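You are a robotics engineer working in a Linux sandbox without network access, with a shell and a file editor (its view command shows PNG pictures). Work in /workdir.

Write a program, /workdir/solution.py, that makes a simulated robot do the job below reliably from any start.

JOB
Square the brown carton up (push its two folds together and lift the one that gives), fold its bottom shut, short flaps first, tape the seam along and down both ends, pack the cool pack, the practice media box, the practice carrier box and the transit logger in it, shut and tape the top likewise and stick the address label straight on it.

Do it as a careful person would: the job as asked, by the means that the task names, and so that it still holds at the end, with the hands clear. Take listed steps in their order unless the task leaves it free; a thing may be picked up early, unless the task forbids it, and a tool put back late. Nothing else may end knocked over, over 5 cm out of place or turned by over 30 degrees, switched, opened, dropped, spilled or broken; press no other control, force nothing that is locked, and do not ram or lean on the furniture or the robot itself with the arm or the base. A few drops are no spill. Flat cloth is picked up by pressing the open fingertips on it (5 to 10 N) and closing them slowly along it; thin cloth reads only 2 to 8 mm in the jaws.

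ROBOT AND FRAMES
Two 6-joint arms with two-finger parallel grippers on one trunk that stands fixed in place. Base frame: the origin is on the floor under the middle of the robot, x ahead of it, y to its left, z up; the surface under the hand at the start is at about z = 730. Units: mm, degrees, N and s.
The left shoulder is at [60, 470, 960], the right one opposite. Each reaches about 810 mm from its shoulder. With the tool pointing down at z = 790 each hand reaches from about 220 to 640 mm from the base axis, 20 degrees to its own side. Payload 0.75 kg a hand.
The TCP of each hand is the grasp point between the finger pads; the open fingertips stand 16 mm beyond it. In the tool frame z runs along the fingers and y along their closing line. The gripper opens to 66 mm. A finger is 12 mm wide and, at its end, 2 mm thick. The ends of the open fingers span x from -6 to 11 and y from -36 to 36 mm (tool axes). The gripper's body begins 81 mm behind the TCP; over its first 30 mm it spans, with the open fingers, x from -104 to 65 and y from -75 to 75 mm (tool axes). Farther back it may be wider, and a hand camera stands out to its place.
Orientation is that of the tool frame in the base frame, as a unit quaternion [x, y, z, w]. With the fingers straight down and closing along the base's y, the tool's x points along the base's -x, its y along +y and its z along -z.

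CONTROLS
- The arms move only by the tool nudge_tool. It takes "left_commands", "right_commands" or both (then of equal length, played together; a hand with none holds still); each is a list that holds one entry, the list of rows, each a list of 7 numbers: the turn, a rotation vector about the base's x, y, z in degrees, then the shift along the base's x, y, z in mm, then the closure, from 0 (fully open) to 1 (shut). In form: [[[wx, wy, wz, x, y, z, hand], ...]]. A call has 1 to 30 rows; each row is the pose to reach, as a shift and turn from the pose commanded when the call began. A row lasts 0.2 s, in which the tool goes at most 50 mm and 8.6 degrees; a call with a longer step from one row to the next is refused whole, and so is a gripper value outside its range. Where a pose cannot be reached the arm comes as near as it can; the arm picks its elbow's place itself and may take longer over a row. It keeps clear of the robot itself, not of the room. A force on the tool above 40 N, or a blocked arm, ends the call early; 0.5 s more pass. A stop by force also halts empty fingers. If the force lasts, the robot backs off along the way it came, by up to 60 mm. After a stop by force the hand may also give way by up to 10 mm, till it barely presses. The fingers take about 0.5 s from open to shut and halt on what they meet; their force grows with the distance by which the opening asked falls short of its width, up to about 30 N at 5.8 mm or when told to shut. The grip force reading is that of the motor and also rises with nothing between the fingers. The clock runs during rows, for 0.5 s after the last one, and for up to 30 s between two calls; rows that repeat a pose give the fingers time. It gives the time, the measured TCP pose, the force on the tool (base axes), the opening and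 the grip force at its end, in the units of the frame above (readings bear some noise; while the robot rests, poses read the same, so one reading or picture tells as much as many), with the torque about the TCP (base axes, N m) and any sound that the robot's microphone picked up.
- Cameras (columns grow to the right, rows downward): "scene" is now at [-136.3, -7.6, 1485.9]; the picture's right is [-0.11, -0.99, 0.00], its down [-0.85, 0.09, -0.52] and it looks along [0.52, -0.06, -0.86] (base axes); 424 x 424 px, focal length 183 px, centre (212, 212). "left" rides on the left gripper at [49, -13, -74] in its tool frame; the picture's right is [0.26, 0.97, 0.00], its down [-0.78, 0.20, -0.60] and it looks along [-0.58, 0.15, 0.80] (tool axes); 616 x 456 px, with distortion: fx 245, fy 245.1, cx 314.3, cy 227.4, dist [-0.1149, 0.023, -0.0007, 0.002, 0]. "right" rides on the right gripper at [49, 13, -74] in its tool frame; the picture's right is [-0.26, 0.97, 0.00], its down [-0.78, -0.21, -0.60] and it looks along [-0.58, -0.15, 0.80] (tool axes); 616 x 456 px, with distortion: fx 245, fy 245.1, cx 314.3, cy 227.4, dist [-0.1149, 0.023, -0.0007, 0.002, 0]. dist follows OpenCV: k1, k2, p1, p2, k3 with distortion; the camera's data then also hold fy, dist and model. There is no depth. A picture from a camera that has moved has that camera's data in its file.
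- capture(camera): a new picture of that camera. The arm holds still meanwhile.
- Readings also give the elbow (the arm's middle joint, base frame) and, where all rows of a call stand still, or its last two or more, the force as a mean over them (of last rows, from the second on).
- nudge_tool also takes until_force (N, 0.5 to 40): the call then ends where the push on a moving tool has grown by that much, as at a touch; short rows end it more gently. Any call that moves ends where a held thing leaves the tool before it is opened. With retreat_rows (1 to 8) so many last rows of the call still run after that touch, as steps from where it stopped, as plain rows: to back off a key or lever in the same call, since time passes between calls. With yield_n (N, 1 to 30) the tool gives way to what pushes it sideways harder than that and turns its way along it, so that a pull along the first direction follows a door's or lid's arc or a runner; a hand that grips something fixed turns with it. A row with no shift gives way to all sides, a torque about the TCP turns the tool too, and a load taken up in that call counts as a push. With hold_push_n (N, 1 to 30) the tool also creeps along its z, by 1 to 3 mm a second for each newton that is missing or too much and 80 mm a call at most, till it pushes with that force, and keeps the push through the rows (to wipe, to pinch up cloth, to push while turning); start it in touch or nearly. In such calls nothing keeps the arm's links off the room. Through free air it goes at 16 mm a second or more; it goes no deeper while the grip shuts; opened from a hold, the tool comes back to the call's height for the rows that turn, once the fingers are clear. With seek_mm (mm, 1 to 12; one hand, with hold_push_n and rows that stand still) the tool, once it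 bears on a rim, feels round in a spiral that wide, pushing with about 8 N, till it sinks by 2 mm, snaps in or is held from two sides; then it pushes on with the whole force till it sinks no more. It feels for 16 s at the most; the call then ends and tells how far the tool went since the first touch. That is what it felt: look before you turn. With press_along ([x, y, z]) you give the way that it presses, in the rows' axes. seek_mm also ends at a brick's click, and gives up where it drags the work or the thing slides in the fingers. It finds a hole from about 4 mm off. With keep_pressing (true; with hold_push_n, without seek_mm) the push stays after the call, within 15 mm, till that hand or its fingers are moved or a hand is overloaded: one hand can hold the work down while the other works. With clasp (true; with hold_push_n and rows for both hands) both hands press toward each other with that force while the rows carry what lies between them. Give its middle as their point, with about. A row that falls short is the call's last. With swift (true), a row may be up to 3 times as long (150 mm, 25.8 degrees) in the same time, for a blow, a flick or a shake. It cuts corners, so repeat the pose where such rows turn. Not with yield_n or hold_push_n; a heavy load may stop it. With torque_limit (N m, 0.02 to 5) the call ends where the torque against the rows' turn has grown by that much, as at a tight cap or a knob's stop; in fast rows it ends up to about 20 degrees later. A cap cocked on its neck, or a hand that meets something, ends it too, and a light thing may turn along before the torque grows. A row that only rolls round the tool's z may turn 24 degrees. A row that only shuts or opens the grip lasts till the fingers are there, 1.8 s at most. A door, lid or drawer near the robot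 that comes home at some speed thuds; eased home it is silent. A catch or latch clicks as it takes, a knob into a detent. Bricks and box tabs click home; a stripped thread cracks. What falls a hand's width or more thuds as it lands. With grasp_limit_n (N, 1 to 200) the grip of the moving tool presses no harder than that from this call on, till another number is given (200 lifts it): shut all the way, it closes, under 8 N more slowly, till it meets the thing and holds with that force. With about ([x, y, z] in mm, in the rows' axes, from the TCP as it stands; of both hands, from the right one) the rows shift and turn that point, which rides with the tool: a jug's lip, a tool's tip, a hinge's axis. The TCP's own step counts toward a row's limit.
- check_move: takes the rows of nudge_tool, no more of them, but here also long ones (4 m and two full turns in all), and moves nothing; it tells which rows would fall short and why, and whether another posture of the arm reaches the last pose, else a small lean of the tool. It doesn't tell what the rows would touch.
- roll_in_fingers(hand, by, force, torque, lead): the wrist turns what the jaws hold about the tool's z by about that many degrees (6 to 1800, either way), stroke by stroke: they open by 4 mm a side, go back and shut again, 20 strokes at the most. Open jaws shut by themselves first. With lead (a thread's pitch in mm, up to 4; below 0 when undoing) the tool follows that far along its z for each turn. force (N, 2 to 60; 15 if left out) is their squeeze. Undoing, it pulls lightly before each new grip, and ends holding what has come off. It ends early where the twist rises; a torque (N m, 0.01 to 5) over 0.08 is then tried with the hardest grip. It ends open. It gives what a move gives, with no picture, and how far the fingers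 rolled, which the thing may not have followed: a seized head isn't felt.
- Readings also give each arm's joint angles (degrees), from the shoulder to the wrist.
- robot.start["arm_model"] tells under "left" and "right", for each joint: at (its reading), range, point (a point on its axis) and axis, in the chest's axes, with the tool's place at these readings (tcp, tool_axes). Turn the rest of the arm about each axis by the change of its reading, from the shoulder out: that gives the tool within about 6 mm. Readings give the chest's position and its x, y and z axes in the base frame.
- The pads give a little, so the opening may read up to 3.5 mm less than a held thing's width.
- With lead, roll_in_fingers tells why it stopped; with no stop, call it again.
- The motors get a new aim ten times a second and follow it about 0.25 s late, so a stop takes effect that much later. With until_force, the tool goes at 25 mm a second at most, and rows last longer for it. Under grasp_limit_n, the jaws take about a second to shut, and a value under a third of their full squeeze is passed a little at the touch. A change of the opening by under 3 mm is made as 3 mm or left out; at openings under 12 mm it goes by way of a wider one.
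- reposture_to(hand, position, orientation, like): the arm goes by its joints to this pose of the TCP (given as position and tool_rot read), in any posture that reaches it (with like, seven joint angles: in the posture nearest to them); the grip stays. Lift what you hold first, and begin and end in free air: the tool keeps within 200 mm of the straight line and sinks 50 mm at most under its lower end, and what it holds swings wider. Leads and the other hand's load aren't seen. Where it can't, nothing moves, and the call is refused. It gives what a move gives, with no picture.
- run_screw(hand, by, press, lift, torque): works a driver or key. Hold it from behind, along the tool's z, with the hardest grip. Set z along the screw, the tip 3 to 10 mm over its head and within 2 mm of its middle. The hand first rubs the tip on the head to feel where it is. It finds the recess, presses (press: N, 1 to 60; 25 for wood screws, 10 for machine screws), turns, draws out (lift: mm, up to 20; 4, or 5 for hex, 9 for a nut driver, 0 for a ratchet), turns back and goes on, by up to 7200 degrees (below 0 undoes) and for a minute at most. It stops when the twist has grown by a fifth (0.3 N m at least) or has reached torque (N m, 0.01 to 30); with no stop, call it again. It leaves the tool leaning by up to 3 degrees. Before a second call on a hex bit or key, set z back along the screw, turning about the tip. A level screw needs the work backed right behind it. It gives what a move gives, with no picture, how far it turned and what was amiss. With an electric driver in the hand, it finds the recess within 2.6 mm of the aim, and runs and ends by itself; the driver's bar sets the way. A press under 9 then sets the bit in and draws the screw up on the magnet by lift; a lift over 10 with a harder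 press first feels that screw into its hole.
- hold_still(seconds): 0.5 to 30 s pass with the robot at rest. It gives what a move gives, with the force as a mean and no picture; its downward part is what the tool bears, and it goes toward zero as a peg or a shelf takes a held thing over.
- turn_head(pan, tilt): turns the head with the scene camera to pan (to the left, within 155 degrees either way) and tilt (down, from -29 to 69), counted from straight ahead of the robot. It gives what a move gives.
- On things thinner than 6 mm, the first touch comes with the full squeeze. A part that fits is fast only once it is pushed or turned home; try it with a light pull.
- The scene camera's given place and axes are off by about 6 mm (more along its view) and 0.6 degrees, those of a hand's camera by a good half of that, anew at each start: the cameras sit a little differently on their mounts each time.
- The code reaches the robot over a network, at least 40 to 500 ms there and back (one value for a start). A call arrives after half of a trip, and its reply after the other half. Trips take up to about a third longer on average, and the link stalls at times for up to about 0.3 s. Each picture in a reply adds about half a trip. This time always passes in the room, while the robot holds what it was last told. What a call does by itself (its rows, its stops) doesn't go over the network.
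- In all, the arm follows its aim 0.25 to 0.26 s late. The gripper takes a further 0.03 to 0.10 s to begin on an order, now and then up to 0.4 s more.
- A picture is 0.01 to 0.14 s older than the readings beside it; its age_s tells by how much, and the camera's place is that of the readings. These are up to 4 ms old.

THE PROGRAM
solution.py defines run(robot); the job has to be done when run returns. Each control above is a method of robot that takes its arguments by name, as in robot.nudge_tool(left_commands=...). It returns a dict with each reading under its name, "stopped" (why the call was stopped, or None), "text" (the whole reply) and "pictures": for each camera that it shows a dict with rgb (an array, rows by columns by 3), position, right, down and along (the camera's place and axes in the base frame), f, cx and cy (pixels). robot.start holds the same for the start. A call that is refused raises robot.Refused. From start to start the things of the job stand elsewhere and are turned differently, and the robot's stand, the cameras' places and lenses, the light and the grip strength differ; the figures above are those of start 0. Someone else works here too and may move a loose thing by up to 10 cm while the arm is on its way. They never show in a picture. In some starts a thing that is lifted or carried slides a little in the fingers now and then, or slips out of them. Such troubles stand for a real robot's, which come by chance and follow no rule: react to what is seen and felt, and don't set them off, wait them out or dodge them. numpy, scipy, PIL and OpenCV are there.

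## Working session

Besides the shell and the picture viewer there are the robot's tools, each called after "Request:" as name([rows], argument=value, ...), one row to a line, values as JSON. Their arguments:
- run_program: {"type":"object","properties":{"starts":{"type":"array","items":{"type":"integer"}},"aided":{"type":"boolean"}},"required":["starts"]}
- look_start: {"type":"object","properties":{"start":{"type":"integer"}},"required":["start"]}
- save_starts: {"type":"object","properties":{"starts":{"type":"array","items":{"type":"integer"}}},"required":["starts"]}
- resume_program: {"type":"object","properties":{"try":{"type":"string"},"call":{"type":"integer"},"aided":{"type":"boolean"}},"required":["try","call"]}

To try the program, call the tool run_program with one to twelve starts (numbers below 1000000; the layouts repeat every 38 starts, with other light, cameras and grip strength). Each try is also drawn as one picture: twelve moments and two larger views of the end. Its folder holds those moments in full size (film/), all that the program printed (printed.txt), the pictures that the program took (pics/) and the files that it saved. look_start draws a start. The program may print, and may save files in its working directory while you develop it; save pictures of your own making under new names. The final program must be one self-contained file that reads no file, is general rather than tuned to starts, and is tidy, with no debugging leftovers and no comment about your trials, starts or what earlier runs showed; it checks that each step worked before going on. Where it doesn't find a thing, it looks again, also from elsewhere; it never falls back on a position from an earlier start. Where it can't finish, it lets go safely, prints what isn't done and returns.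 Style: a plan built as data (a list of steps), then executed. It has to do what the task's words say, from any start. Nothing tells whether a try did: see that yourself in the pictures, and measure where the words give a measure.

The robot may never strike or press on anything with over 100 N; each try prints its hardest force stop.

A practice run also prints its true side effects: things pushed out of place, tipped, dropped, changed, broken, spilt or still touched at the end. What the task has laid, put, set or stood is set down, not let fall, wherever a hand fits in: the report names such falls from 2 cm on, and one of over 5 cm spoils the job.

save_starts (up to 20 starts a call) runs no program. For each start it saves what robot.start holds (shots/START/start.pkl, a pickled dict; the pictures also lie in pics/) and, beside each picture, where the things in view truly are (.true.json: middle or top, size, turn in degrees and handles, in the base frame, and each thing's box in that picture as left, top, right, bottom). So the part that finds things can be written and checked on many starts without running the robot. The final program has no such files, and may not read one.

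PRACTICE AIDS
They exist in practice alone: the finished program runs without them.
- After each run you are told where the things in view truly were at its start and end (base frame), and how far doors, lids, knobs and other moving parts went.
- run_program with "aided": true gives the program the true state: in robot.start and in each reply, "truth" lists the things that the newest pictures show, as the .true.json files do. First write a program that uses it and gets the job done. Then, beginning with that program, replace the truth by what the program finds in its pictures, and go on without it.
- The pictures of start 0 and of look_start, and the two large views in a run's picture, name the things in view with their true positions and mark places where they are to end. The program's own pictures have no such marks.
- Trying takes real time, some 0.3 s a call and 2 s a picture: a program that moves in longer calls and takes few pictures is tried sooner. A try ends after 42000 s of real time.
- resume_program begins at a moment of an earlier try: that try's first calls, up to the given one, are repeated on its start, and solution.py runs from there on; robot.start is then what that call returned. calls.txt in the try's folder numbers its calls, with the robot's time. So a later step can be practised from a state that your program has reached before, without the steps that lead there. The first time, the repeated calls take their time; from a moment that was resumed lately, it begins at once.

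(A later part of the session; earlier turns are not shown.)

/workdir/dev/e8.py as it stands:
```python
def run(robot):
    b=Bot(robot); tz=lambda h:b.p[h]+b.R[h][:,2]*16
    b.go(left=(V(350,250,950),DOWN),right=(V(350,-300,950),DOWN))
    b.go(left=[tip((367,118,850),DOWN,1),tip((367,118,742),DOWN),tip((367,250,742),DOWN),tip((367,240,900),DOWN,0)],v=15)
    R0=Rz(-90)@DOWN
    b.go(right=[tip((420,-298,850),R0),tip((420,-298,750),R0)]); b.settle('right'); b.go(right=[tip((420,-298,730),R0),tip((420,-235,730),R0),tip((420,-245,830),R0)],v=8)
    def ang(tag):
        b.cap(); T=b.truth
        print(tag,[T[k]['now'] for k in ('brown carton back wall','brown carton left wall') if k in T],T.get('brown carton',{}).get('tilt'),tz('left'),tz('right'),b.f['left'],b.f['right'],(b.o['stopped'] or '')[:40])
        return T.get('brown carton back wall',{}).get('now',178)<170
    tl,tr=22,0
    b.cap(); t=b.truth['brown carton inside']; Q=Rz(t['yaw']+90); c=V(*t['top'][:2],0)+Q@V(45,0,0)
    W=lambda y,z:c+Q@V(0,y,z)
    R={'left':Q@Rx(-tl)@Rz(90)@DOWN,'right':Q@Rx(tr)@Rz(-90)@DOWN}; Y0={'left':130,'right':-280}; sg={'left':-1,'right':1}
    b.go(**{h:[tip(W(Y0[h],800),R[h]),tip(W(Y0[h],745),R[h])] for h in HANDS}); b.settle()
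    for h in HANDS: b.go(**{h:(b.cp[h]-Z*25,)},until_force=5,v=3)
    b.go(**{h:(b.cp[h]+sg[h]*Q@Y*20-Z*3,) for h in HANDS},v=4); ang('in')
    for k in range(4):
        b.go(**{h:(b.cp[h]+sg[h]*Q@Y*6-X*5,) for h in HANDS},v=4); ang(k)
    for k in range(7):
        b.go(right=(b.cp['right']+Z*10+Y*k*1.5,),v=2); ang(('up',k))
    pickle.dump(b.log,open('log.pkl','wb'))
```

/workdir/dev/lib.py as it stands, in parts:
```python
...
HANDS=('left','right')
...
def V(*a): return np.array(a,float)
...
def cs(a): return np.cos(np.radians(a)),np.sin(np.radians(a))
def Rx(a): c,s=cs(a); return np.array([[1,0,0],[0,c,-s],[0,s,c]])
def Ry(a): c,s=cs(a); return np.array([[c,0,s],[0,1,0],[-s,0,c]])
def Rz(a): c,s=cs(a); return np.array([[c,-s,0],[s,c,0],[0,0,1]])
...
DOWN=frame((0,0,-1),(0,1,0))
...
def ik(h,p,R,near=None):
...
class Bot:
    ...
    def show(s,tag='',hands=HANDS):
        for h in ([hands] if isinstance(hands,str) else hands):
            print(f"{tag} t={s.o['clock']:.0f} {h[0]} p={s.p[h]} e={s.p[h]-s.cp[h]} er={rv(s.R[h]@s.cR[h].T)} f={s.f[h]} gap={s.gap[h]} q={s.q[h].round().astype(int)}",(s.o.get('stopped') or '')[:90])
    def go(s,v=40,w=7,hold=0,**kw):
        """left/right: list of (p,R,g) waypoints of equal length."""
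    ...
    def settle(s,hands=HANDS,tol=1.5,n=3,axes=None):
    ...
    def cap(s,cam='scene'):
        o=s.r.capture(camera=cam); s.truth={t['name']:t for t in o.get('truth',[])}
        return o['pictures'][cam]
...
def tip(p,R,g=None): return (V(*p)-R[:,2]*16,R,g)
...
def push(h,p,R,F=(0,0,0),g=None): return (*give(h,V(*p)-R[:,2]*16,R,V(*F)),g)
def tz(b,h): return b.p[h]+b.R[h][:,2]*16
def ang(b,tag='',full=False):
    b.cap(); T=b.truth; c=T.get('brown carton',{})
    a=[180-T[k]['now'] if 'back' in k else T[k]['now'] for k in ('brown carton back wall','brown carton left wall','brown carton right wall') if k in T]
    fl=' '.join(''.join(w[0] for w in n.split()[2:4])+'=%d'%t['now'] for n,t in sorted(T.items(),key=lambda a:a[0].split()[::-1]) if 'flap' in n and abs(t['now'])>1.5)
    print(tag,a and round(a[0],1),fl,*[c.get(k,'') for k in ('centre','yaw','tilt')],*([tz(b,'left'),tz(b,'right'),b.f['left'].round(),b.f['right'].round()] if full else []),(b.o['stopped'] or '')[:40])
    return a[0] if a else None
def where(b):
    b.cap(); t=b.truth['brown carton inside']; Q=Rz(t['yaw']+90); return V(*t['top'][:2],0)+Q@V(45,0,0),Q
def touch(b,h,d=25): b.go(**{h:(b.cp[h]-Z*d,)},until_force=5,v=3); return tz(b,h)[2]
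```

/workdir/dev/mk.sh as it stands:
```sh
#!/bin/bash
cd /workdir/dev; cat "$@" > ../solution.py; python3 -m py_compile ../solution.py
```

Request:
run_program(starts=[3], aided=true)

```text
start 3: the program ran to its end; ended at 105 s after 55 calls; force stops 2, the hardest at 43 N; side effects: course carton right is still touched; course carton back is still touched; picture: runs/017_start3/film.png
truly, at the start (base frame, mm): brown carton middle [420.0, -15.0, 732.0], turned -90.0 degrees; cool pack middle [367.0, 174.0, 742.0], turned 162.0 degrees; brown carton inside top [375.0, -15.0, 808.0], turned -90.0 degrees; practice media box middle [363.0, 392.0, 749.0], turned -106.0 degrees; practice carrier box middle [549.0, 256.0, 743.0], turned -108.0 degrees; transit logger middle [432.0, 276.0, 739.0], turned 107.0 degrees; address label middle [375.0, -535.0, 806.0], turned -90.0 degrees; brown carton back bottom flap middle [331.0, -165.0, 741.0], turned to 0.0 degrees (shut 90.0, open 0.0); brown carton back wall middle [420.0, -165.0, 741.0], turned to 178.0 degrees (shut 90.0, open 0.0); brown carton front bottom flap middle [331.0, -15.0, 732.0], turned to 0.0 degrees (shut 90.0, open 0.0); brown carton left bottom flap middle [335.0, 20.0, 738.0], turned to 0.0 degrees (shut 90.0, open 0.0); brown carton left wall middle [420.0, 20.0, 738.0], turned to 2.0 degrees (shut 90.0, open 0.0); brown carton back top flap middle [509.0, -165.0, 741.0], turned to 0.0 degrees (shut 90.0, open 0.0); brown carton front top flap middle [509.0, -15.0, 732.0], turned to 0.0 degrees (shut 90.0, open 0.0); brown carton left top flap middle [505.0, 20.0, 738.0], turned to 0.0 degrees (shut 90.0, open 0.0); blue tape gun middle [444.0, -391.0, 759.0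], turned 10.0 degrees
truly, at the end (base frame, mm): brown carton middle [432.0, -92.0, 732.0], turned -83.0 degrees; cool pack middle [371.0, 187.0, 742.0], turned 173.0 degrees; brown carton inside top [387.0, -98.0, 809.0], turned -83.0 degrees; practice media box middle [363.0, 392.0, 749.0], turned -106.0 degrees; practice carrier box middle [549.0, 256.0, 743.0], turned -108.0 degrees; transit logger middle [432.0, 276.0, 739.0], turned 107.0 degrees; address label middle [375.0, -535.0, 806.0], turned -90.0 degrees; brown carton right wall middle [440.0, -167.0, 800.0], turned to 119.2 degrees (shut 90.0, open 0.0); brown carton back wall middle [422.0, -20.0, 867.0], turned to 60.8 degrees (shut 90.0, open 0.0); brown carton right bottom flap middle [356.0, -177.0, 799.0], turned to 0.1 degrees (shut 90.0, open 0.0); brown carton right top flap middle [525.0, -156.0, 801.0], turned to 0.0 degrees (shut 90.0, open 0.0); brown carton back bottom flap middle [334.0, -30.0, 866.0], turned to 0.3 degrees (shut 90.0, open 0.0); brown carton back top flap middle [510.0, -9.0, 867.0], turned to 0.3 degrees (shut 90.0, open 0.0); brown carton front bottom flap middle [344.0, -103.0, 732.0], turned to 0.6 degrees (shut 90.0, open 0.0); brown carton left wall middle [413.0, 55.0, 799.0], turned to 119.2 degrees (shut 90.0, open 0.0); brown carton left bottom flap middle [329.0, 44.0, 798.0], turned to 0.1 degrees (shut 90.0, open 0.0)
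truly, parts that move: brown carton back bottom flap turns from 90 (shut) to 0 (open) degrees: 0 at the start, 0 to 0.3 on the way, 0.3 at the end; brown carton back wall turns from 90 (shut) to 0 (open) degrees: 178 at the start, 45 to 178 on the way, 60.8 at the end; brown carton front bottom flap turns from 90 (shut) to 0 (open) degrees: 0 at the start, 0 to 0.6 on the way, 0.6 at the end; brown carton left bottom flap turns from 90 (shut) to 0 (open) degrees: 0 at the start, 0 to 0.1 on the way, 0.1 at the end; brown carton left wall turns from 90 (shut) to 0 (open) degrees: 2 at the start, 2 to 135 on the way, 119.2 at the end; brown carton back top flap turns from 90 (shut) to 0 (open) degrees: 0 at the start, 0 to 0.3 on the way, 0.3 at the end; brown carton front top flap turns from 90 (shut) to 0 (open) degrees: 0 at the start, 0 to 0.4 on the way, 0.4 at the end; brown carton left top flap turns from 90 (shut) to 0 (open) degrees: 0 at the start, 0 to 0.1 on the way, 0.1 at the end
loat64(729.8273515917638)}
in 2.0  [417.0, -10.0, 732.0] -89.0 0 [415.6 104.4 730.2] [ 417.1 -282.9  730.4] [-9. 14.  6.] [ -5. -10.   2.] 
STOP stopped in row 7 (left hand): the force on the tool passed its limit at 40 N (the readings
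push 2.1  [418.0, -10.0, 732.0] -89.0 0 [415.8 104.1 730.4] [ 418.7 -283.4  731.5] [-2.  2.  6.] [ 0. -2.  1.] stopped in row 7 (left hand): the force 
1 2.0  [421.0, -1.0, 736.0] -90.0 2 [422.  113.4 729.8] [ 419.3 -272.7  745.3] [-2.  7.  8.] [  2. -16.  -6.] 
2 2.0  [421.0, -1.0, 741.0] -90.0 5 [422.1 113.4 729.8] [ 419.5 -270.8  763.3] [-2.  7.  6.] [  0. -17.  -5.] 
3 2.0  [422.0, 0.0, 747.0] -90.0 8 [422.1 113.5 729.8] [ 420.2 -268.5  781.8] [-2.  7.  6.] [  1. -18.  -4.] 
4 2.0  [422.0, 1.0, 753.0] -90.0 11 [422.4 113.5 730. ] [ 419.9 -265.3  800.4] [-1.  8.  6.] [  0. -17.  -3.] 
35 2.0  [423.0, 1.0, 756.0] -89.0 12 [422.7 113.5 730.1] [ 424.1 -264.3  809.8] [-9. 18. 24.] [ -3. -12.   0.] 
STOP stopped in row 10 (right hand): the arm was blocked (hand on something outside); the comma
75 2.0  [431.0, 2.0, 769.0] -85.0 19 [422.3 112.3 730.4] [ 451.3 -256.2  853.9] [-2.  2.  5.] [ 5.  1. -0.] stopped in row 10 (right hand): the arm 
rel 2.0  [429.0, 5.0, 732.0] -91.0 0 [431.1 122.6 730.7] [ 414.8 -306.2  866. ] [1. 5. 6.] [ 1. -0. -5.] 
STOP stopped in row 1 (right hand): the force on the tool passed its limit at 43 N (the reading
pre 2.0  [425.0, -1.0, 732.0] -88.0 0 [423.1 113.8 730.8] [ 429.4 -272.2  750.4] [ 1. -1.  0.] [-3.  2. 16.] 
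78 74.9  [439.0, 8.0, 733.0] -86.0 1 [432.  124.5 730.5] [ 444.  -132.9  892.1] [-0.  6.  6.] [-4. -9. 15.] 
hold 79.4  [439.0, 8.0, 733.0] -86.0 1 [432.1 124.5 730.5] [ 443.6 -122.8  894.5] [1. 5. 2.] [ -9. -12.  32.] 
free 78.7  [439.0, 9.0, 732.0] -86.0 0 [457.1 313.9 942.2] [ 443.7 -122.3  894.6] [ 0. -1. -4.] [ -8. -11.  32.] 
120 126.1  [427.0, -9.0, 732.0] -83.0 0 [457.  314.  942.3] [424.8 -18.9 867.3] [ 2. -0. -5.] [-5. -2.  7.] 
rel 94.6  [430.0, -26.0, 732.0] -85.0 0 [457.  314.  942.3] [ 433.5 -113.9  897.3] [ 2.  0. -5.] [4. 4. 6.] 
135 135.0  [439.0, -12.0, 732.0] -85.0 1 [457.  314.  942.4] [435.6  -1.5 850.7] [ 1. -1. -4.] [-7. -8. 15.] 
rel 114.4  [432.0, -79.0, 732.0] -85.0 0 [457.  314.  942.4] [ 428.8 -117.3  885.4] [ 1.  0. -4.] [ 7.  4. -0.] 
150 135.0  [449.0, 12.0, 732.0] -84.0 0 [457.  314.  942.4] [445.7  21.5 848.5] [ 2. -1. -4.] [-11. -16.  27.] 
rel 119.2  [432.0, -92.0, 732.0] -83.0 1 [457.  314.  942.5] [ 429.4 -119.5  880.2] [ 1. -1. -4.] [ 4.  2. -4.]
```

```bash
cd /workdir
cat > dev/e10.py <<'E'
def trial(b,tl,F,lift,trs,first=False):
    c,Q=where(b); W=lambda y,z,x=0:c+Q@V(x,y,z); L=lambda h:Q.T@(tz(b,h)-c)
    RL0=Q@Rx(-5)@Rz(90)@DOWN; RL=Q@Rx(-tl)@Rz(90)@DOWN; RR=lambda t=0:Q@Rx(t)@Rz(-90)@DOWN
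    if first:
        b.go(left=[(V(350,250,950),DOWN),tip(W(124,850),RL0),tip(W(124,750),RL0)],right=[(V(350,-300,950),DOWN),tip(W(-277,850),RR()),tip(W(-277,760),RR())]); b.settle()
        b.go(left=[tip(W(124,738),RL0),tip(W(200,738),RL0)],right=tip(W(-277,738),RR()),v=10) if 0 else None
        b.go(left=[tip(W(124,738),RL0),tip(W(200,738),RL0)],v=10); b.go(right=[tip(W(-277,731),RR()),tip(W(-235,731),RR()),tip(W(-255,745),RR())],v=6); c,Q=where(b)
    b.go(left=tip(W(126,745),RL),right=tip(W(-280,745),RR())); b.settle()
    z={h:touch(b,h) for h in HANDS}
    b.go(left=push('left',W(117,730),RL,Q@V(0,-5,-5)),right=push('right',W(-273,730),RR(),Q@V(0,5,-2)),v=5)
    yl,yr=L('left')[1],L('right')[1]
    b.go(left=push('left',W(yl,730),RL,Q@V(0,-F*.7,-10)),right=push('right',W(yr,730),RR(),Q@V(0,F,0)),v=5)
    out=[]
    for t in trs:
        b.go(right=push('right',W(yr+lift**2/740,730+lift),RR(t),Q@V(0,F,2)),v=2,w=1.5); b.cap(); T=b.truth
        a=T['brown carton left wall']['now'] if 'brown carton left wall' in T else 180-T['brown carton back wall']['now']
        out.append(f"{t}:{a:.1f}/{T.get('brown carton',{}).get('tilt')}/{-b.f['right'][1]:.0f}"+('!' if b.o['stopped'] else ''))
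        if a>6: break
    print(tl,F,lift,*out,L('left'),L('right'))
    b.go(right=push('right',W(yr-3,733),RR(),Q@V(0,0,0)),v=6); b.go(left=tip(W(yl+12,745),RL),right=tip(W(yr-15,745),RR()),v=6)
def run(robot):
    b=Bot(robot); trs=(0,4,8,12,16,20)
    trial(b,22,16,25,trs,True)
    for tl,F,lift in ((22,24,25),(22,10,25),(18,16,25),(26,16,25),(26,24,25),(18,24,15),(30,16,25)): trial(b,tl,F,lift,trs)
E
dev/mk.sh lib.py e10.py
```

```text
(no output)
```

Request:
run_program(starts=[3], aided=true)

```text
start 3: the program ran to its end; ended at 240 s after 159 calls; force stops 0; side effects: none; picture: runs/018_start3/film.png
truly, at the start (base frame, mm): brown carton middle [420.0, -15.0, 732.0], turned -90.0 degrees; cool pack middle [367.0, 174.0, 742.0], turned 162.0 degrees; brown carton inside top [375.0, -15.0, 808.0], turned -90.0 degrees; practice media box middle [363.0, 392.0, 749.0], turned -106.0 degrees; practice carrier box middle [549.0, 256.0, 743.0], turned -108.0 degrees; transit logger middle [432.0, 276.0, 739.0], turned 107.0 degrees; address label middle [375.0, -535.0, 806.0], turned -90.0 degrees; brown carton back bottom flap middle [331.0, -165.0, 741.0], turned to 0.0 degrees (shut 90.0, open 0.0); brown carton back wall middle [420.0, -165.0, 741.0], turned to 178.0 degrees (shut 90.0, open 0.0); brown carton front bottom flap middle [331.0, -15.0, 732.0], turned to 0.0 degrees (shut 90.0, open 0.0); brown carton left bottom flap middle [335.0, 20.0, 738.0], turned to 0.0 degrees (shut 90.0, open 0.0); brown carton left wall middle [420.0, 20.0, 738.0], turned to 2.0 degrees (shut 90.0, open 0.0); brown carton back top flap middle [509.0, -165.0, 741.0], turned to 0.0 degrees (shut 90.0, open 0.0); brown carton front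 top flap middle [509.0, -15.0, 732.0], turned to 0.0 degrees (shut 90.0, open 0.0); brown carton left top flap middle [505.0, 20.0, 738.0], turned to 0.0 degrees (shut 90.0, open 0.0); blue tape gun middle [444.0, -391.0, 759.0], turned 10.0 degrees
truly, at the end (base frame, mm): brown carton middle [405.0, 16.0, 732.0], turned -83.0 degrees; cool pack middle [368.0, 226.0, 742.0], turned 172.0 degrees; brown carton inside top [361.0, 11.0, 808.0], turned -83.0 degrees; practice media box middle [363.0, 392.0, 749.0], turned -106.0 degrees; practice carrier box middle [549.0, 256.0, 743.0], turned -108.0 degrees; transit logger middle [433.0, 276.0, 739.0], turned 108.0 degrees; address label middle [375.0, -535.0, 806.0], turned -90.0 degrees; brown carton left wall middle [400.0, 51.0, 738.0], turned to 2.0 degrees (shut 90.0, open 0.0); brown carton back wall middle [424.0, -132.0, 741.0], turned to 178.0 degrees (shut 90.0, open 0.0); blue tape gun middle [444.0, -391.0, 759.0], turned 10.0 degrees; brown carton left bottom flap middle [316.0, 41.0, 738.0], turned to -0.0 degrees (shut 90.0, open 0.0); brown carton left top flap middle [485.0, 62.0, 738.0], turned to -0.1 degrees (shut 90.0, open 0.0); brown carton back bottom flap middle [336.0, -143.0, 741.0], turned to 0.2 degrees (shut 90.0, open 0.0); brown carton back top flap middle [512.0, -121.0, 741.0], turned to 0.2 degrees (shut 90.0, open 0.0); brown carton front bottom flap middle [317.0, 5.0, 732.0], turned to 0.3 degrees (shut 90.0, open 0.0); label feeder middle [401.0, -535.0, 767.0], turned -90.0 degrees
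truly, parts that move: brown carton back bottom flap turns from 90 (shut) to 0 (open) degrees: 0 at the start, 0 to 0.2 on the way, 0.2 at the end; brown carton back wall turns from 90 (shut) to 0 (open) degrees: 178 at the start, 168.6 to 178 on the way, 178 at the end; brown carton front bottom flap turns from 90 (shut) to 0 (open) degrees: 0 at the start, 0 to 0.5 on the way, 0.3 at the end; brown carton left bottom flap turns from 90 (shut) to 0 (open) degrees: 0 at the start, -0.1 to 0 on the way, -0 at the end; brown carton left wall turns from 90 (shut) to 0 (open) degrees: 2 at the start, 2 to 11.4 on the way, 2 at the end; brown carton back top flap turns from 90 (shut) to 0 (open) degrees: 0 at the start, 0 to 0.2 on the way, 0.2 at the end; brown carton front top flap turns from 90 (shut) to 0 (open) degrees: 0 at the start, 0 to 0.4 on the way, 0.4 at the end; brown carton left top flap turns from 90 (shut) to 0 (open) degrees: 0 at the start, -0.1 to 0 on the way, -0.1 at the end
22 16 25 0:2.0/4/16 4:2.0/4/12 8:2.0/4/12 12:2.0/4/12 16:2.0/5/12 20:2.0/5/12 [ -0.6 116.5 735. ] [   4.3 -261.   761.3]
22 24 25 0:9.8/0/24 [ -3.5 118.2 730.1] [   0.6 -267.8  749.9]
22 10 25 0:2.0/3/7 4:2.0/3/6 8:2.0/3/6 12:2.0/4/5 16:2.0/4/5 20:2.0/4/6 [ -2.8 117.1 733.8] [   1.4 -263.4  754.8]
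18 16 25 0:2.0/3/16 4:11.4/0/12 [ -3.5 117.6 729.9] [   2.  -266.8  754.5]
26 16 25 0:9.7/0/14 [  1.3 118.3 730. ] [   0.  -267.2  750.3]
STOP stopped in row 12 (right hand): the arm was blocked (hand on something outside); the comma
26 24 25 0:2.0/3/20 4:2.1/4/16 8:2.1/4/16 12:2.1/4/16 16:2.1/4/16 20:2.1/5/17 [  5.2 124.7 733.6] [   4.8 -254.   759.5]
STOP stopped in row 12 (right hand): the arm was blocked (hand on something outside); the comma
18 24 15 0:2.0/2/18 4:2.1/2/16 8:2.1/2/15 12:2.1/3/15 16:2.1/3/16 20:2.1/3/16 [  7.3 126.2 734.4] [   3.9 -253.9  749.3]
30 16 25 0:2.0/3/14 4:2.0/3/11 8:2.0/4/12 12:2.0/4/11 16:2.0/4/12 20:2.0/4/12 [  4.5 122.1 730.5] [   1.4 -261.   756.6]
```

```bash
cd /workdir
cat > dev/s1.py <<'E'
def buckle(b,tl=20,F=19,first=True):
    c,Q=where(b); W=lambda y,z,x=0:c+Q@V(x,y,z); L=lambda h:Q.T@(tz(b,h)-c)
    RL0=Q@Rx(-5)@Rz(90)@DOWN; RL=Q@Rx(-tl)@Rz(90)@DOWN; RR=lambda t=0:Q@Rx(t)@Rz(-90)@DOWN
    if first:
        b.go(left=[(V(350,250,950),DOWN),tip(W(124,850),RL0),tip(W(124,750),RL0)],right=[(V(350,-300,950),DOWN),tip(W(-279,850),RR()),tip(W(-279,760),RR())]); b.settle()
        b.go(left=[tip(W(124,740),RL0),tip(W(160,740),RL0)],v=10)
    b.go(left=tip(W(128,745),RL),right=tip(W(-279,745),RR())); b.settle()
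    z={h:touch(b,h) for h in HANDS}; yl=L('left')[1]
    b.go(left=push('left',W(yl,730),RL,Q@V(0,-4,-12)),right=push('right',W(yl-386,730),RR(),Q@V(0,6,-1)),v=5)
    yr=L('right')[1]; print(L('left'),L('right'))
    b.go(left=push('left',W(yl,730),RL,Q@V(0,-F*.6,-13)),right=push('right',W(yr,730),RR(),Q@V(0,F,0)),v=5); yr=L('right')[1]
    for lift in (25,45,70):
        b.go(right=push('right',W(yr+lift**2/500,730+lift),RR(),Q@V(0,F,2)),v=2 if lift<50 else 4); th=ang(b,f"{lift} {L('left')} {L('right')}")
    return th,W,Q,yl,yr,RL,RR
def square(b):
    th,W,Q,yl,yr,RL,RR=buckle(b)
    def C(th): c_,s=cs(th); return W(yr+150*(1-c_),730+150*s-th*.15)
    b.go(left=push('left',W(yl,730),RL,Q@V(0,-2,-6)),right=push('right',C(35),RR(),Q@V(0,3,0)),v=8)
    b.go(right=[push('right',C(a),RR(),Q@V(0,3,0)) for a in (45,55,65,75)],v=12); ang(b,75,1)
    b.go(right=[tip(C(a)-Q@Y*10,RR()) for a in (65,55,45,35)]+[tip(C(25)-Q@Y*35,RR()),tip(C(25)+Q@V(0,-40,80),RR())],v=15); th=ang(b,'rel',1)
    c,Q=where(b)
    def Vc(th,F=(0,0,0),dz=0,dy=0,w=60):
        t=np.interp(th,[30,80,90,130],[35,45,45,30]); c_,s=cs(th); ct,st=cs(t)
        low=w*st
        p=V(0,-110-150*c_-3.5/max(s,.7),733.5+150*s+3.5+dz)+V(0,min((low-dz)*c_/s,(low-dz)*st/ct)+dy,-low)
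        return push('right',c+Q@(p+V(0,w*ct/2,low/2)),Q@Rx(t)@DOWN,Q@V(*F),1-w/66)
    a=Vc(th,dz=15,dy=-55); b.go(right=[(a[0]+Z*60,a[1],a[2]),a]); b.settle('right'); ang(b,'pre',1)
    b.go(right=[Vc(a,dz=12) for a in np.linspace(th,76,6)],v=10); ang(b,76,1)
    b.go(right=Vc(78,(0,1,-6)),v=4); ang(b,'hold',1); b.cap('right')
    b.go(left=[tip(tz(b,'left')+Q@V(0,10,10),RL),tip(tz(b,'left')+Q@V(0,60,90),RL),tip(tz(b,'left')+Q@V(0,180,200),RL)],v=20); ang(b,'free',1)
    for top in (112,120,128):
        b.go(right=[Vc(a,(0,1,-5*np.clip((115-a)/30,0,1))) for a in list(range(85,top,5))+[top]],v=8); ang(b,top,1)
        b.go(right=[Vc(top,dz=10,dy=-10),Vc(100,dz=25,dy=-30),Vc(80,dz=25,dy=-30)],v=12); th=ang(b,'rel',1)
        if th>86: break
        c,Q=where(b); b.go(right=Vc(th,dz=10)); b.settle('right'); b.go(right=Vc(th,(0,1,-6)),v=4)
    b.go(right=(b.cp['right']+V(0,-80,40),))
def clasp(b,O,Qb,half,n,t,side,F,dz=0):
    out={}
    for h,sg in (('left',1),('right',-1)):
        R=Qb@Rx(-sg*(90-t))@Rz(-sg*side*90)@DOWN
        out[h]=push(h,O+Qb@V(0,sg*half,dz),R,Qb@V(0,-sg*F,0),n)
    return out
def path(ps): return {h:[p[h] for p in ps] for h in HANDS}
HOME=V(400,-40,730)
def stand(b):
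    c,Q=where(b); O=c+Z*808.5
    b.go(**path([clasp(b,O+Z*90,Q,170,.2,30,1,0,12),clasp(b,O,Q,140,.2,25,1,0,12)])); b.settle(); b.show('pre')
    b.go(**clasp(b,O,Q,116,.2,25,1,7,12),v=6); ang(b,'clasp',1)
    A=HOME+Z*175
    b.go(**path([clasp(b,O+Z*30,Q,116,.2,25,1,7,12)]+[clasp(b,A,Ry(a),116,.2,25,1,7,12) for a in range(0,91,15)]),v=15,w=5); ang(b,'turned',1); b.show()
    b.go(**clasp(b,HOME+Z*135,Ry(90),116,.2,25,1,7,12),v=10); b.settle(axes=V(1,0,1));ang(b,'low',1)
    b.go(**clasp(b,HOME+Z*123,Ry(90),116,.2,25,1,7,12),v=4); ang(b,'down',1)
    b.go(**path([clasp(b,HOME+Z*123,Ry(90),150,.2,25,1,0,12),clasp(b,HOME+Z*250,Ry(90),220,.2,25,1,0,12)]),v=15); ang(b,'free',1)
E
cat > dev/r.py <<'E'
def run(robot):
    b=Bot(robot); square(b); stand(b)
E
dev/mk.sh lib.py s1.py r.py; cd dev; python - <<'E'
exec(open('../solution.py').read())
for a in (0,30,60,90):
    p=clasp(None,HOME+Z*175,Ry(a),116,.2,25,1,0,12); print(a,[ik(h,*p[h][:2]).round() for h in HANDS])
for a in range(-180,181,30):
    p=clasp(None,HOME+Z*175,Ry(a),116,.2,25*np.cos(np.radians(a))*0+25*(1-abs(a)/90),-1,0,0); print(a,[ik(h,*p[h][:2]).round() for h in HANDS])
E
```

```text
0 [array([  30.,   23.,  109.,   90.,   52., -126.]), array([  19.,   19.,  118.,   85.,   59., -131.])]
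30 [array([ 27.,  31.,  98.,  81.,  66., -92.]), array([ 17.,  27., 106.,  76.,  73., -98.])]
60 [array([ 25.,  41.,  89.,  82.,  80., -66.]), array([ 15.,  37.,  97.,  77.,  86., -72.])]
90 [array([ 24.,  49.,  84.,  89.,  91., -43.]), array([ 15.,  46.,  92.,  83.,  97., -48.])]
-180 [array([  30.,   25.,  110.,   92.,   52., -128.]), array([  19.,   20.,  118.,   86.,   59., -133.])]
-150 [array([  27.,   33.,  105.,   93.,   67., -105.]), array([  16.,   29.,  112.,   87.,   74., -109.])]
-120 [array([ 26.,  38., 106., 103.,  75., -84.]), array([ 15.,  34., 113.,  95.,  82., -87.])]
-90 [array([ 28.,  37., 112., 114.,  76., -62.]), array([ 16.,  35., 119., 104.,  83., -64.])]
-60 [array([ 30.,  33., 118., 122.,  69., -35.]), array([ 18.,  30., 125., 111.,  76., -37.])]
-30 [array([ 31.,  26., 118., 116.,  56.,   2.]), array([ 19.,  23., 126., 106.,  63.,   0.])]
0 [array([ 30.,  25., 110.,  92.,  52.,  52.]), array([ 19.,  20., 118.,  86.,  59.,  47.])]
30 [array([ 27.,  33., 105.,  93.,  67.,  75.]), array([ 16.,  29., 112.,  87.,  74.,  71.])]
60 [array([ 26.,  38., 106., 103.,  75.,  96.]), array([ 15.,  34., 113.,  95.,  82.,  93.])]
90 [array([ 28.,  37., 112., 114.,  76., 118.]), array([ 16.,  35., 119., 104.,  83., 116.])]
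120 [array([ 30.,  33., 118., 122.,  69., 145.]), array([ 18.,  30., 125., 111.,  76., 143.])]
150 [array([  31.,   26.,  118.,  116.,   56., -178.]), array([  19.,   23.,  126.,  106.,   63., -180.])]
180 [array([  30.,   25.,  110.,   92.,   52., -128.]), array([  19.,   20.,  118.,   86.,   59., -133.])]
```

Request:
run_program(starts=[3], aided=true)

```text
start 3: the program ran to its end; ended at 137 s after 89 calls; force stops 5, the hardest at 45 N; side effects: none; picture: runs/019_start3/film.png
truly, at the start (base frame, mm): brown carton middle [420.0, -15.0, 732.0], turned -90.0 degrees; cool pack middle [367.0, 174.0, 742.0], turned 162.0 degrees; brown carton inside top [375.0, -15.0, 808.0], turned -90.0 degrees; practice media box middle [363.0, 392.0, 749.0], turned -106.0 degrees; practice carrier box middle [549.0, 256.0, 743.0], turned -108.0 degrees; transit logger middle [432.0, 276.0, 739.0], turned 107.0 degrees; address label middle [375.0, -535.0, 806.0], turned -90.0 degrees; brown carton back bottom flap middle [331.0, -165.0, 741.0], turned to 0.0 degrees (shut 90.0, open 0.0); brown carton back wall middle [420.0, -165.0, 741.0], turned to 178.0 degrees (shut 90.0, open 0.0); brown carton front bottom flap middle [331.0, -15.0, 732.0], turned to 0.0 degrees (shut 90.0, open 0.0); brown carton left bottom flap middle [335.0, 20.0, 738.0], turned to 0.0 degrees (shut 90.0, open 0.0); brown carton left wall middle [420.0, 20.0, 738.0], turned to 2.0 degrees (shut 90.0, open 0.0); brown carton back top flap middle [509.0, -165.0, 741.0], turned to 0.0 degrees (shut 90.0, open 0.0); brown carton front top flap middle [509.0, -15.0, 732.0], turned to 0.0 degrees (shut 90.0, open 0.0); brown carton left top flap middle [505.0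, 20.0, 738.0], turned to 0.0 degrees (shut 90.0, open 0.0); blue tape gun middle [444.0, -391.0, 759.0], turned 10.0 degrees
truly, at the end (base frame, mm): brown carton middle [452.0, 234.0, 732.0], turned -93.0 degrees; cool pack middle [366.0, 391.0, 742.0], turned -177.0 degrees; brown carton inside top [407.0, 236.0, 808.0], turned -93.0 degrees; practice media box middle [356.0, 463.0, 749.0], turned -87.0 degrees; practice carrier box middle [550.0, 414.0, 743.0], turned -89.0 degrees; transit logger middle [446.0, 400.0, 739.0], turned 90.0 degrees; address label middle [375.0, -535.0, 806.0], turned -90.0 degrees; brown carton right wall middle [441.0, 49.0, 734.0], turned to 2.0 degrees (shut 90.0, open 0.0); brown carton back wall middle [443.0, 84.0, 741.0], turned to 178.0 degrees (shut 90.0, open 0.0); brown carton right top flap middle [526.0, 44.0, 734.0], turned to 0.2 degrees (shut 90.0, open 0.0); brown carton back top flap middle [532.0, 79.0, 741.0], turned to 0.2 degrees (shut 90.0, open 0.0); brown carton back bottom flap middle [355.0, 89.0, 741.0], turned to 0.2 degrees (shut 90.0, open 0.0); brown carton left wall middle [454.0, 269.0, 738.0], turned to 2.0 degrees (shut 90.0, open 0.0); brown carton left bottom flap middle [369.0, 274.0, 738.0], turned to 0.4 degrees (shut 90.0, open 0.0); brown carton left top flap middle [539.0, 264.0, 738.0], turned to 0.2 degrees (shut 90.0, open 0.0); brown carton front bottom flap middle [363.0, 239.0, 732.0], turned to -0.0 degrees (shut 90.0, open 0.0)
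truly, parts that move: brown carton back bottom flap turns from 90 (shut) to 0 (open) degrees: 0 at the start, 0 to 0.5 on the way, 0.2 at the end; brown carton back wall turns from 90 (shut) to 0 (open) degrees: 178 at the start, 177.9 to 178 on the way, 178 at the end; brown carton front bottom flap turns from 90 (shut) to 0 (open) degrees: 0 at the start, 0 to 0.1 on the way, -0 at the end; brown carton left bottom flap turns from 90 (shut) to 0 (open) degrees: 0 at the start, 0 to 0.4 on the way, 0.4 at the end; brown carton left wall turns from 90 (shut) to 0 (open) degrees: 2 at the start, 2 to 2.1 on the way, 2 at the end; brown carton back top flap turns from 90 (shut) to 0 (open) degrees: 0 at the start, 0 to 0.5 on the way, 0.2 at the end; brown carton front top flap turns from 90 (shut) to 0 (open) degrees: 0 at the start, 0 to 0.5 on the way, 0.3 at the end; brown carton left top flap turns from 90 (shut) to 0 (open) degrees: 0 at the start, -0.1 to 0.2 on the way, 0.2 at the end
26 [441.7 311.8 934.2] [428.7 -37.4 854.6] [ 0. -0. -5.] [-5. -5.  1.] 
rel 2.1  [431.0, 84.0, 770.0] -90.0 21 [441.7 311.8 934.2] [ 427.7 -132.1  878.4] [ 1. -0. -4.] [ 6.  4. -4.] 
STOP stopped in row 1 (right hand): the force on the tool passed its limit at 45 N (the reading
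STOP stopped in row 1 (right hand): the force on the tool passed its limit at 43 N (the reading
120 2.1  [446.0, 251.0, 777.0] -91.0 24 [441.6 312.1 934.5] [437.3  75.8 861.6] [ 0.  1. -2.] [ -9. -11.  -0.] 
rel 2.0  [444.0, 229.0, 732.0] -91.0 0 [441.6 312.1 934.5] [436.4 -36.5 890.3] [-0.  0. -1.] [ 7.  7. -3.] 
STOP stopped in row 1 (right hand): the force on the tool passed its limit at 41 N (the reading
LIMIT right -7.9677372545216105 [56.4 73.2 11.3 17.3 69.6 54.8]
128 2.0  [451.0, 256.0, 732.0] -90.0 0 [441.5 312.1 934.5] [427.8 137.7 830.5] [-0. -1. -1.] [10. 13. -3.] 
LIMIT right -8.0 [46.7 47.7 57.2 40.9 46.6 26.5]
rel 2.0  [451.0, 256.0, 732.0] -90.0 0 [441.5 312.1 934.5] [472.6  82.3 890.5] [-0. -0. -1.] [11. 10. -3.] 
STOP stopped in row 6 (right hand): the force on the tool passed its limit at 40 N (the reading
LIMIT left -2.839957757063587 [ -13.5   40.3  102.4   62.    79.6 -143.8]
LIMIT right -7.733412145231512 [  46.8   77.7   35.4   90.    47.7 -134.8]
LIMIT right -5.308018338210118 [  46.7   75.3   40.8   91.6   46.2 -134.5]
LIMIT right -3.738329978216427 [  46.6   73.7   44.2   92.5   45.3 -133.8]
pre t=123 l p=[455.  378.9 930. ] e=[ -5.   -9.  102.8] er=[  3.5 -49.9 -54.6] f=[-0.2  0.2  2.9] gap=53.0 q=[ -5  29  87  36  96 175] 
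pre t=123 r p=[454.3  23.8 869.2] e=[ 10.4 -55.5  41.9] er=[ -7.7  20.4 -15.8] f=[-6.6 -4.4  2.4] gap=53.0 q=[ 43  42  80  72  33 -75] 
clasp 2.0  [452.0, 234.0, 732.0] -93.0 0 [444.1 350.6 914.5] [443.9  63.1 864.2] [ 0. -0.  1.] [-6. -7.  2.] 
turned 2.0  [452.0, 234.0, 732.0] -93.0 0 [441.3 350.5 916.3] [440.6  64.1 874.3] [ 2.  0. -2.] [-3. -3. -1.] 
 t=127 l p=[447.3 360.9 926.9] e=[ 40.4 284.   20.5] er=[ -50.3 -128.6  -52.5] f=[ 2.   0.  -2.2] gap=53.0 q=[ -3  29  89  38  96 175] 
 t=127 r p=[440.   51.1 883.5] e=[ 30.4 208.  -22.4] er=[-18.8 -63.8  -7.4] f=[-3.  -3.4 -0.6] gap=53.0 q=[ 46  44  74  64  37 -61] 
low 2.0  [452.0, 234.0, 732.0] -93.0 0 [438.5 351.9 882.7] [434.4  66.3 846.7] [-0. -0.  2.] [-6. -5.  2.] 
down 2.0  [452.0, 234.0, 732.0] -93.0 0 [438.7 352.2 872.9] [434.4  66.6 838. ] [2. 1. 3.] [-3. -3.  3.] 
free 2.0  [452.0, 234.0, 732.0] -93.0 0 [448.2 442.4 933.1] [447.4 -27.7 914.8] [ 1.  0. -4.] [ 7.  6. -3.]
```

```bash
cd /workdir; head -12 runs/019_start3/printed.txt | cut -c1-200
```

```text
[ -3.7 128.3 730.4] [   0.3 -259.8  732.9]
25 [ -3.3 128.3 730.3] [  -0.1 -258.3  749.9] 2.0  [417.0, -1.0, 737.0] -89.0 3 
45 [ -3.4 128.3 730.3] [   1.7 -256.3  771. ] 2.0  [418.0, -1.0, 743.0] -88.0 6 
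70 [ -3.4 128.2 730.3] [   2.8 -252.2  796.3] 2.0  [418.0, 0.0, 751.0] -88.0 10 
STOP stopped in row 11 (right hand): the arm was blocked (hand on something outside); the comma
75 2.0  [431.0, 9.0, 768.0] -84.0 18 [421.3 119.6 730.7] [ 451.3 -250.4  852.6] [-2.  2.  5.] [ 5.  1. -0.] stopped in row 11 (right hand): the arm 
rel 2.0  [428.0, 13.0, 732.0] -91.0 0 [431.2 130.9 730.5] [ 416.4 -297.7  867.2] [-1.  5.  5.] [ 2.  1. -4.] 
STOP stopped in row 1 (right hand): the force on the tool passed its limit at 44 N (the reading
pre 2.0  [421.0, 5.0, 732.0] -87.0 0 [420.9 119.7 730.8] [ 430.3 -260.6  753.3] [ 1. -2. -0.] [-1.  3. 16.] 
76 2.0  [428.0, 24.0, 782.0] -87.0 27 [427.7 127.3 730.5] [ 435.1 -123.   865.4] [1. 4. 3.] [-2. -9.  3.] 
hold 2.1  [431.0, 26.0, 778.0] -87.0 25 [430.2 131.  730.3] [ 440.9 -125.6  853.7] [-0.  7.  5.] [ -2. -14.   8.] 
free 2.1  [428.0, 53.0, 776.0] -90.0 24 [441.8 311.9 934.1] [ 420.2 -103.5  851. ] [ 1. -1. -4.] [-4. -2.  2.] 
```

```bash
cd /workdir; cat > dev/e10.py <<'E'
def trial(b,seq,F,lift,first=False):
    c,Q=where(b); W=lambda y,z,x=0:c+Q@V(x,y,z); L=lambda h:Q.T@(tz(b,h)-c)
    RL=lambda t:Q@Rx(-t)@Rz(90)@DOWN; RR=lambda t=0:Q@Rx(t)@Rz(-90)@DOWN
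    tl,tr=seq[0]
    if first:
        b.go(left=[(V(350,250,950),DOWN),tip(W(124,850),RL(5)),tip(W(124,750),RL(5))],right=[(V(350,-300,950),DOWN),tip(W(-277,850),RR()),tip(W(-277,760),RR())]); b.settle()
        b.go(left=[tip(W(124,738),RL(5)),tip(W(200,738),RL(5))],v=10); b.go(right=[tip(W(-277,731),RR()),tip(W(-255,731),RR()),tip(W(-275,745),RR())],v=6); c,Q=where(b)
    b.go(left=tip(W(122,745),RL(tl)),right=tip(W(-280,745),RR(tr))); b.settle()
    z={h:touch(b,h) for h in HANDS}; yl=L('left')[1]
    b.go(left=push('left',W(yl,730),RL(tl),Q@V(0,-4,-12)),right=push('right',W(yl-386,730),RR(tr),Q@V(0,6,-4)),v=5)
    yr=L('right')[1]
    b.go(left=push('left',W(yl,730),RL(tl),Q@V(0,-F*.6,-13)),right=push('right',W(yr,730),RR(tr),Q@V(0,F,-2)),v=5); yr=L('right')[1]
    out=[f"z {z['left']:.1f} {z['right']:.1f} {L('left')[2]:.1f} {L('right')[2]:.1f} d={L('left')[1]-yr:.1f}"]
    for tl,tr in seq:
        b.go(left=push('left',W(yl,730),RL(tl),Q@V(0,-F*.6,-13)),right=push('right',W(yr+lift**2/740,730+lift),RR(tr),Q@V(0,F,2)),v=3,w=1); b.cap(); T=b.truth
        a=T['brown carton left wall']['now'] if 'brown carton left wall' in T else 180-T['brown carton back wall']['now']
        m=[np.degrees(np.arcsin((Q.T@b.R[h])[1,2])) for h in HANDS]
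        out.append(f"{-m[0]:.0f},{m[1]:.0f}/{-b.f['right'][1]:.0f}"+('!' if b.o['stopped'] else ''))
        if a>6: out.append('OPEN'); break
    print(F,lift,*out)
    b.go(right=push('right',W(yr-3,733),RR(),Q@V(0,0,0)),v=6); b.go(left=push('left',W(yl-12,730),RL(5),Q@V(0,-4,-2)),right=tip(W(yr-30,745),RR()),v=6); b.go(left=tip(W(yl+5,745),RL(5)))
def run(robot):
    b=Bot(robot)
    A=[(t,0) for t in (21,19,17,15,13,11)]; B=[(19,t) for t in (0,3,6,9,12,15)]; C=[(t,0) for t in (13,15,17,19,21,24)]
    trial(b,A,19,25,True)
    for seq,F,lift in ((B,19,25),(C,19,25),(A,14,25),(B,14,25),(C,14,25),(A,19,15),(B,19,15),(C,19,15),(A,19,25)): trial(b,seq,F,lift)
E
dev/mk.sh lib.py e10.py
```

```text
(no output)
```

Request:
run_program(starts=[3], aided=true)

```text
start 3: the program ran to its end; ended at 254 s after 182 calls; force stops 0; side effects: none; picture: runs/020_start3/film.png
truly, at the start (base frame, mm): brown carton middle [420.0, -15.0, 732.0], turned -90.0 degrees; cool pack middle [367.0, 174.0, 742.0], turned 162.0 degrees; brown carton inside top [375.0, -15.0, 808.0], turned -90.0 degrees; practice media box middle [363.0, 392.0, 749.0], turned -106.0 degrees; practice carrier box middle [549.0, 256.0, 743.0], turned -108.0 degrees; transit logger middle [432.0, 276.0, 739.0], turned 107.0 degrees; address label middle [375.0, -535.0, 806.0], turned -90.0 degrees; brown carton back bottom flap middle [331.0, -165.0, 741.0], turned to 0.0 degrees (shut 90.0, open 0.0); brown carton back wall middle [420.0, -165.0, 741.0], turned to 178.0 degrees (shut 90.0, open 0.0); brown carton front bottom flap middle [331.0, -15.0, 732.0], turned to 0.0 degrees (shut 90.0, open 0.0); brown carton left bottom flap middle [335.0, 20.0, 738.0],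 turned to 0.0 degrees (shut 90.0, open 0.0); brown carton left wall middle [420.0, 20.0, 738.0], turned to 2.0 degrees (shut 90.0, open 0.0); brown carton back top flap middle [509.0, -165.0, 741.0], turned to 0.0 degrees (shut 90.0, open 0.0); brown carton front top flap middle [509.0, -15.0, 732.0], turned to 0.0 degrees (shut 90.0, open 0.0); brown carton left top flap middle [505.0, 20.0, 738.0], turned to 0.0 degrees (shut 90.0, open 0.0); blue tape gun middle [444.0, -391.0, 759.0], turned 10.0 degrees
truly, at the end (base frame, mm): brown carton middle [385.0, -136.0, 732.0], turned -84.0 degrees; cool pack middle [368.0, 226.0, 742.0], turned 172.0 degrees; brown carton inside top [341.0, -141.0, 808.0], turned -84.0 degrees; practice media box middle [363.0, 392.0, 749.0], turned -106.0 degrees; practice carrier box middle [549.0, 256.0, 743.0], turned -108.0 degrees; transit logger middle [432.0, 276.0, 739.0], turned 108.0 degrees; address label middle [363.0, -568.0, 806.0], turned -101.0 degrees; blue tape gun middle [450.0, -485.0, 759.0], turned -6.0 degrees; brown carton left wall middle [382.0, -101.0, 738.0], turned to 2.0 degrees (shut 90.0, open 0.0); brown carton back wall middle [402.0, -285.0, 741.0], turned to 178.0 degrees (shut 90.0, open 0.0); brown carton left bottom flap middle [297.0, -110.0, 738.0], turned to 0.0 degrees (shut 90.0, open 0.0); brown carton left top flap middle [466.0, -92.0, 738.0], turned to -0.0 degrees (shut 90.0, open 0.0); brown carton back top flap middle [490.0, -275.0, 741.0], turned to 0.2 degrees (shut 90.0, open 0.0); brown carton back bottom flap middle [313.0, -295.0, 741.0], turned to 0.2 degrees (shut 90.0, open 0.0); label feeder middle [389.0, -573.0, 767.0], turned -101.0 degrees; brown carton front bottom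 flap middle [297.0, -146.0, 732.0], turned to 0.4 degrees (shut 90.0, open 0.0)
truly, parts that move: brown carton back bottom flap turns from 90 (shut) to 0 (open) degrees: 0 at the start, 0 to 0.2 on the way, 0.2 at the end; brown carton back wall turns from 90 (shut) to 0 (open) degrees: 178 at the start, 169.2 to 178 on the way, 178 at the end; brown carton front bottom flap turns from 90 (shut) to 0 (open) degrees: 0 at the start, 0 to 0.4 on the way, 0.4 at the end; brown carton left bottom flap turns from 90 (shut) to 0 (open) degrees: 0 at the start, 0 to 0.1 on the way, 0 at the end; brown carton left wall turns from 90 (shut) to 0 (open) degrees: 2 at the start, 2 to 10.8 on the way, 2 at the end; brown carton back top flap turns from 90 (shut) to 0 (open) degrees: 0 at the start, 0 to 0.2 on the way, 0.2 at the end; brown carton front top flap turns from 90 (shut) to 0 (open) degrees: 0 at the start, 0 to 0.6 on the way, 0.3 at the end; brown carton left top flap turns from 90 (shut) to 0 (open) degrees: 0 at the start, -0.1 to 0 on the way, -0 at the end
19 25 z 733.0 731.0 729.9 734.8 d=387.1 21,0/20 19,0/18 17,0/17 15,0/18 13,0/17 11,0/15
19 25 z 732.7 729.9 729.9 730.8 d=387.9 18,0/18 OPEN
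19 25 z 742.2 729.8 729.5 730.7 d=388.5 12,0/17 OPEN
14 25 z 734.8 730.3 729.9 732.5 d=387.9 21,-0/13 19,-0/13 17,0/12 15,0/11 13,0/12 11,0/11
14 25 z 733.0 735.5 730.0 735.4 d=386.8 18,-0/11 18,3/11 OPEN
14 25 z 735.6 730.2 734.4 730.4 d=384.2 13,0/12 15,0/14 17,0/12 19,0/12 21,0/12 24,0/12
19 15 z 729.5 729.9 729.3 730.6 d=388.3 21,0/14 OPEN
19 15 z 739.0 729.9 729.1 730.0 d=387.9 19,0/18 OPEN
19 15 z 734.3 746.2 729.3 737.2 d=377.6 14,1/-0 16,1/1 17,1/-0 19,1/1 21,1/0 24,1/-0
STOP stopped in row 1 (right hand): the arm was blocked (hand on something outside); the comman
19 25 z 729.3 730.4 729.0 729.8 d=388.1 21,0/17 OPEN
```

```bash
cd /workdir
python - <<'E'
s=open('dev/s1.py').read()
a=s.index("    b.go(left=tip(W(128,745),RL)"); e=s.index("def square(b)")
s=s[:a]+'''    for k in range(4):
        b.go(left=tip(W(124,740),RL),right=tip(W(-279,740),RR())); b.settle()
        b.go(left=push('left',W(124,728),RL,Q@V(0,0,-10)),right=push('right',W(-279,728),RR(),Q@V(0,0,-10)),v=4); yl=L('left')[1]; z=L('right')[2]
        b.go(left=push('left',W(yl,728),RL,Q@V(0,-5,-12)),right=push('right',W(yl-387,728),RR(),Q@V(0,12,-10)),v=5)
        yr=L('right')[1]; print(z,L('left'),L('right'))
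        b.go(left=push('left',W(yl,730),RL,Q@V(0,-F*.6,-13)),right=push('right',W(yr,729),RR(),Q@V(0,F,-6)),v=5); yr=L('right')[1]; print(L('right'))
        for lift in (25,45,70):
            b.go(right=push('right',W(yr+lift**2/500,730+lift),RR(),Q@V(0,F,2)),v=3 if lift<50 else 4); th=ang(b,f"{lift} {L('left')} {L('right')}")
        if th>10: return th,W,Q,yl,yr,RL,RR
        b.go(right=[tip(W(yr,735),RR()),tip(W(yr-15,740),RR())],v=8); b.go(left=tip(W(yl+5,740),RL)); c,Q=where(b)
    raise SystemExit
'''+s[e:]
s=s.replace("tl=20,F=19","tl=18,F=19")
open('dev/s1.py','w').write(s)
E
dev/mk.sh lib.py s1.py r.py
```

```text
(no output)
```

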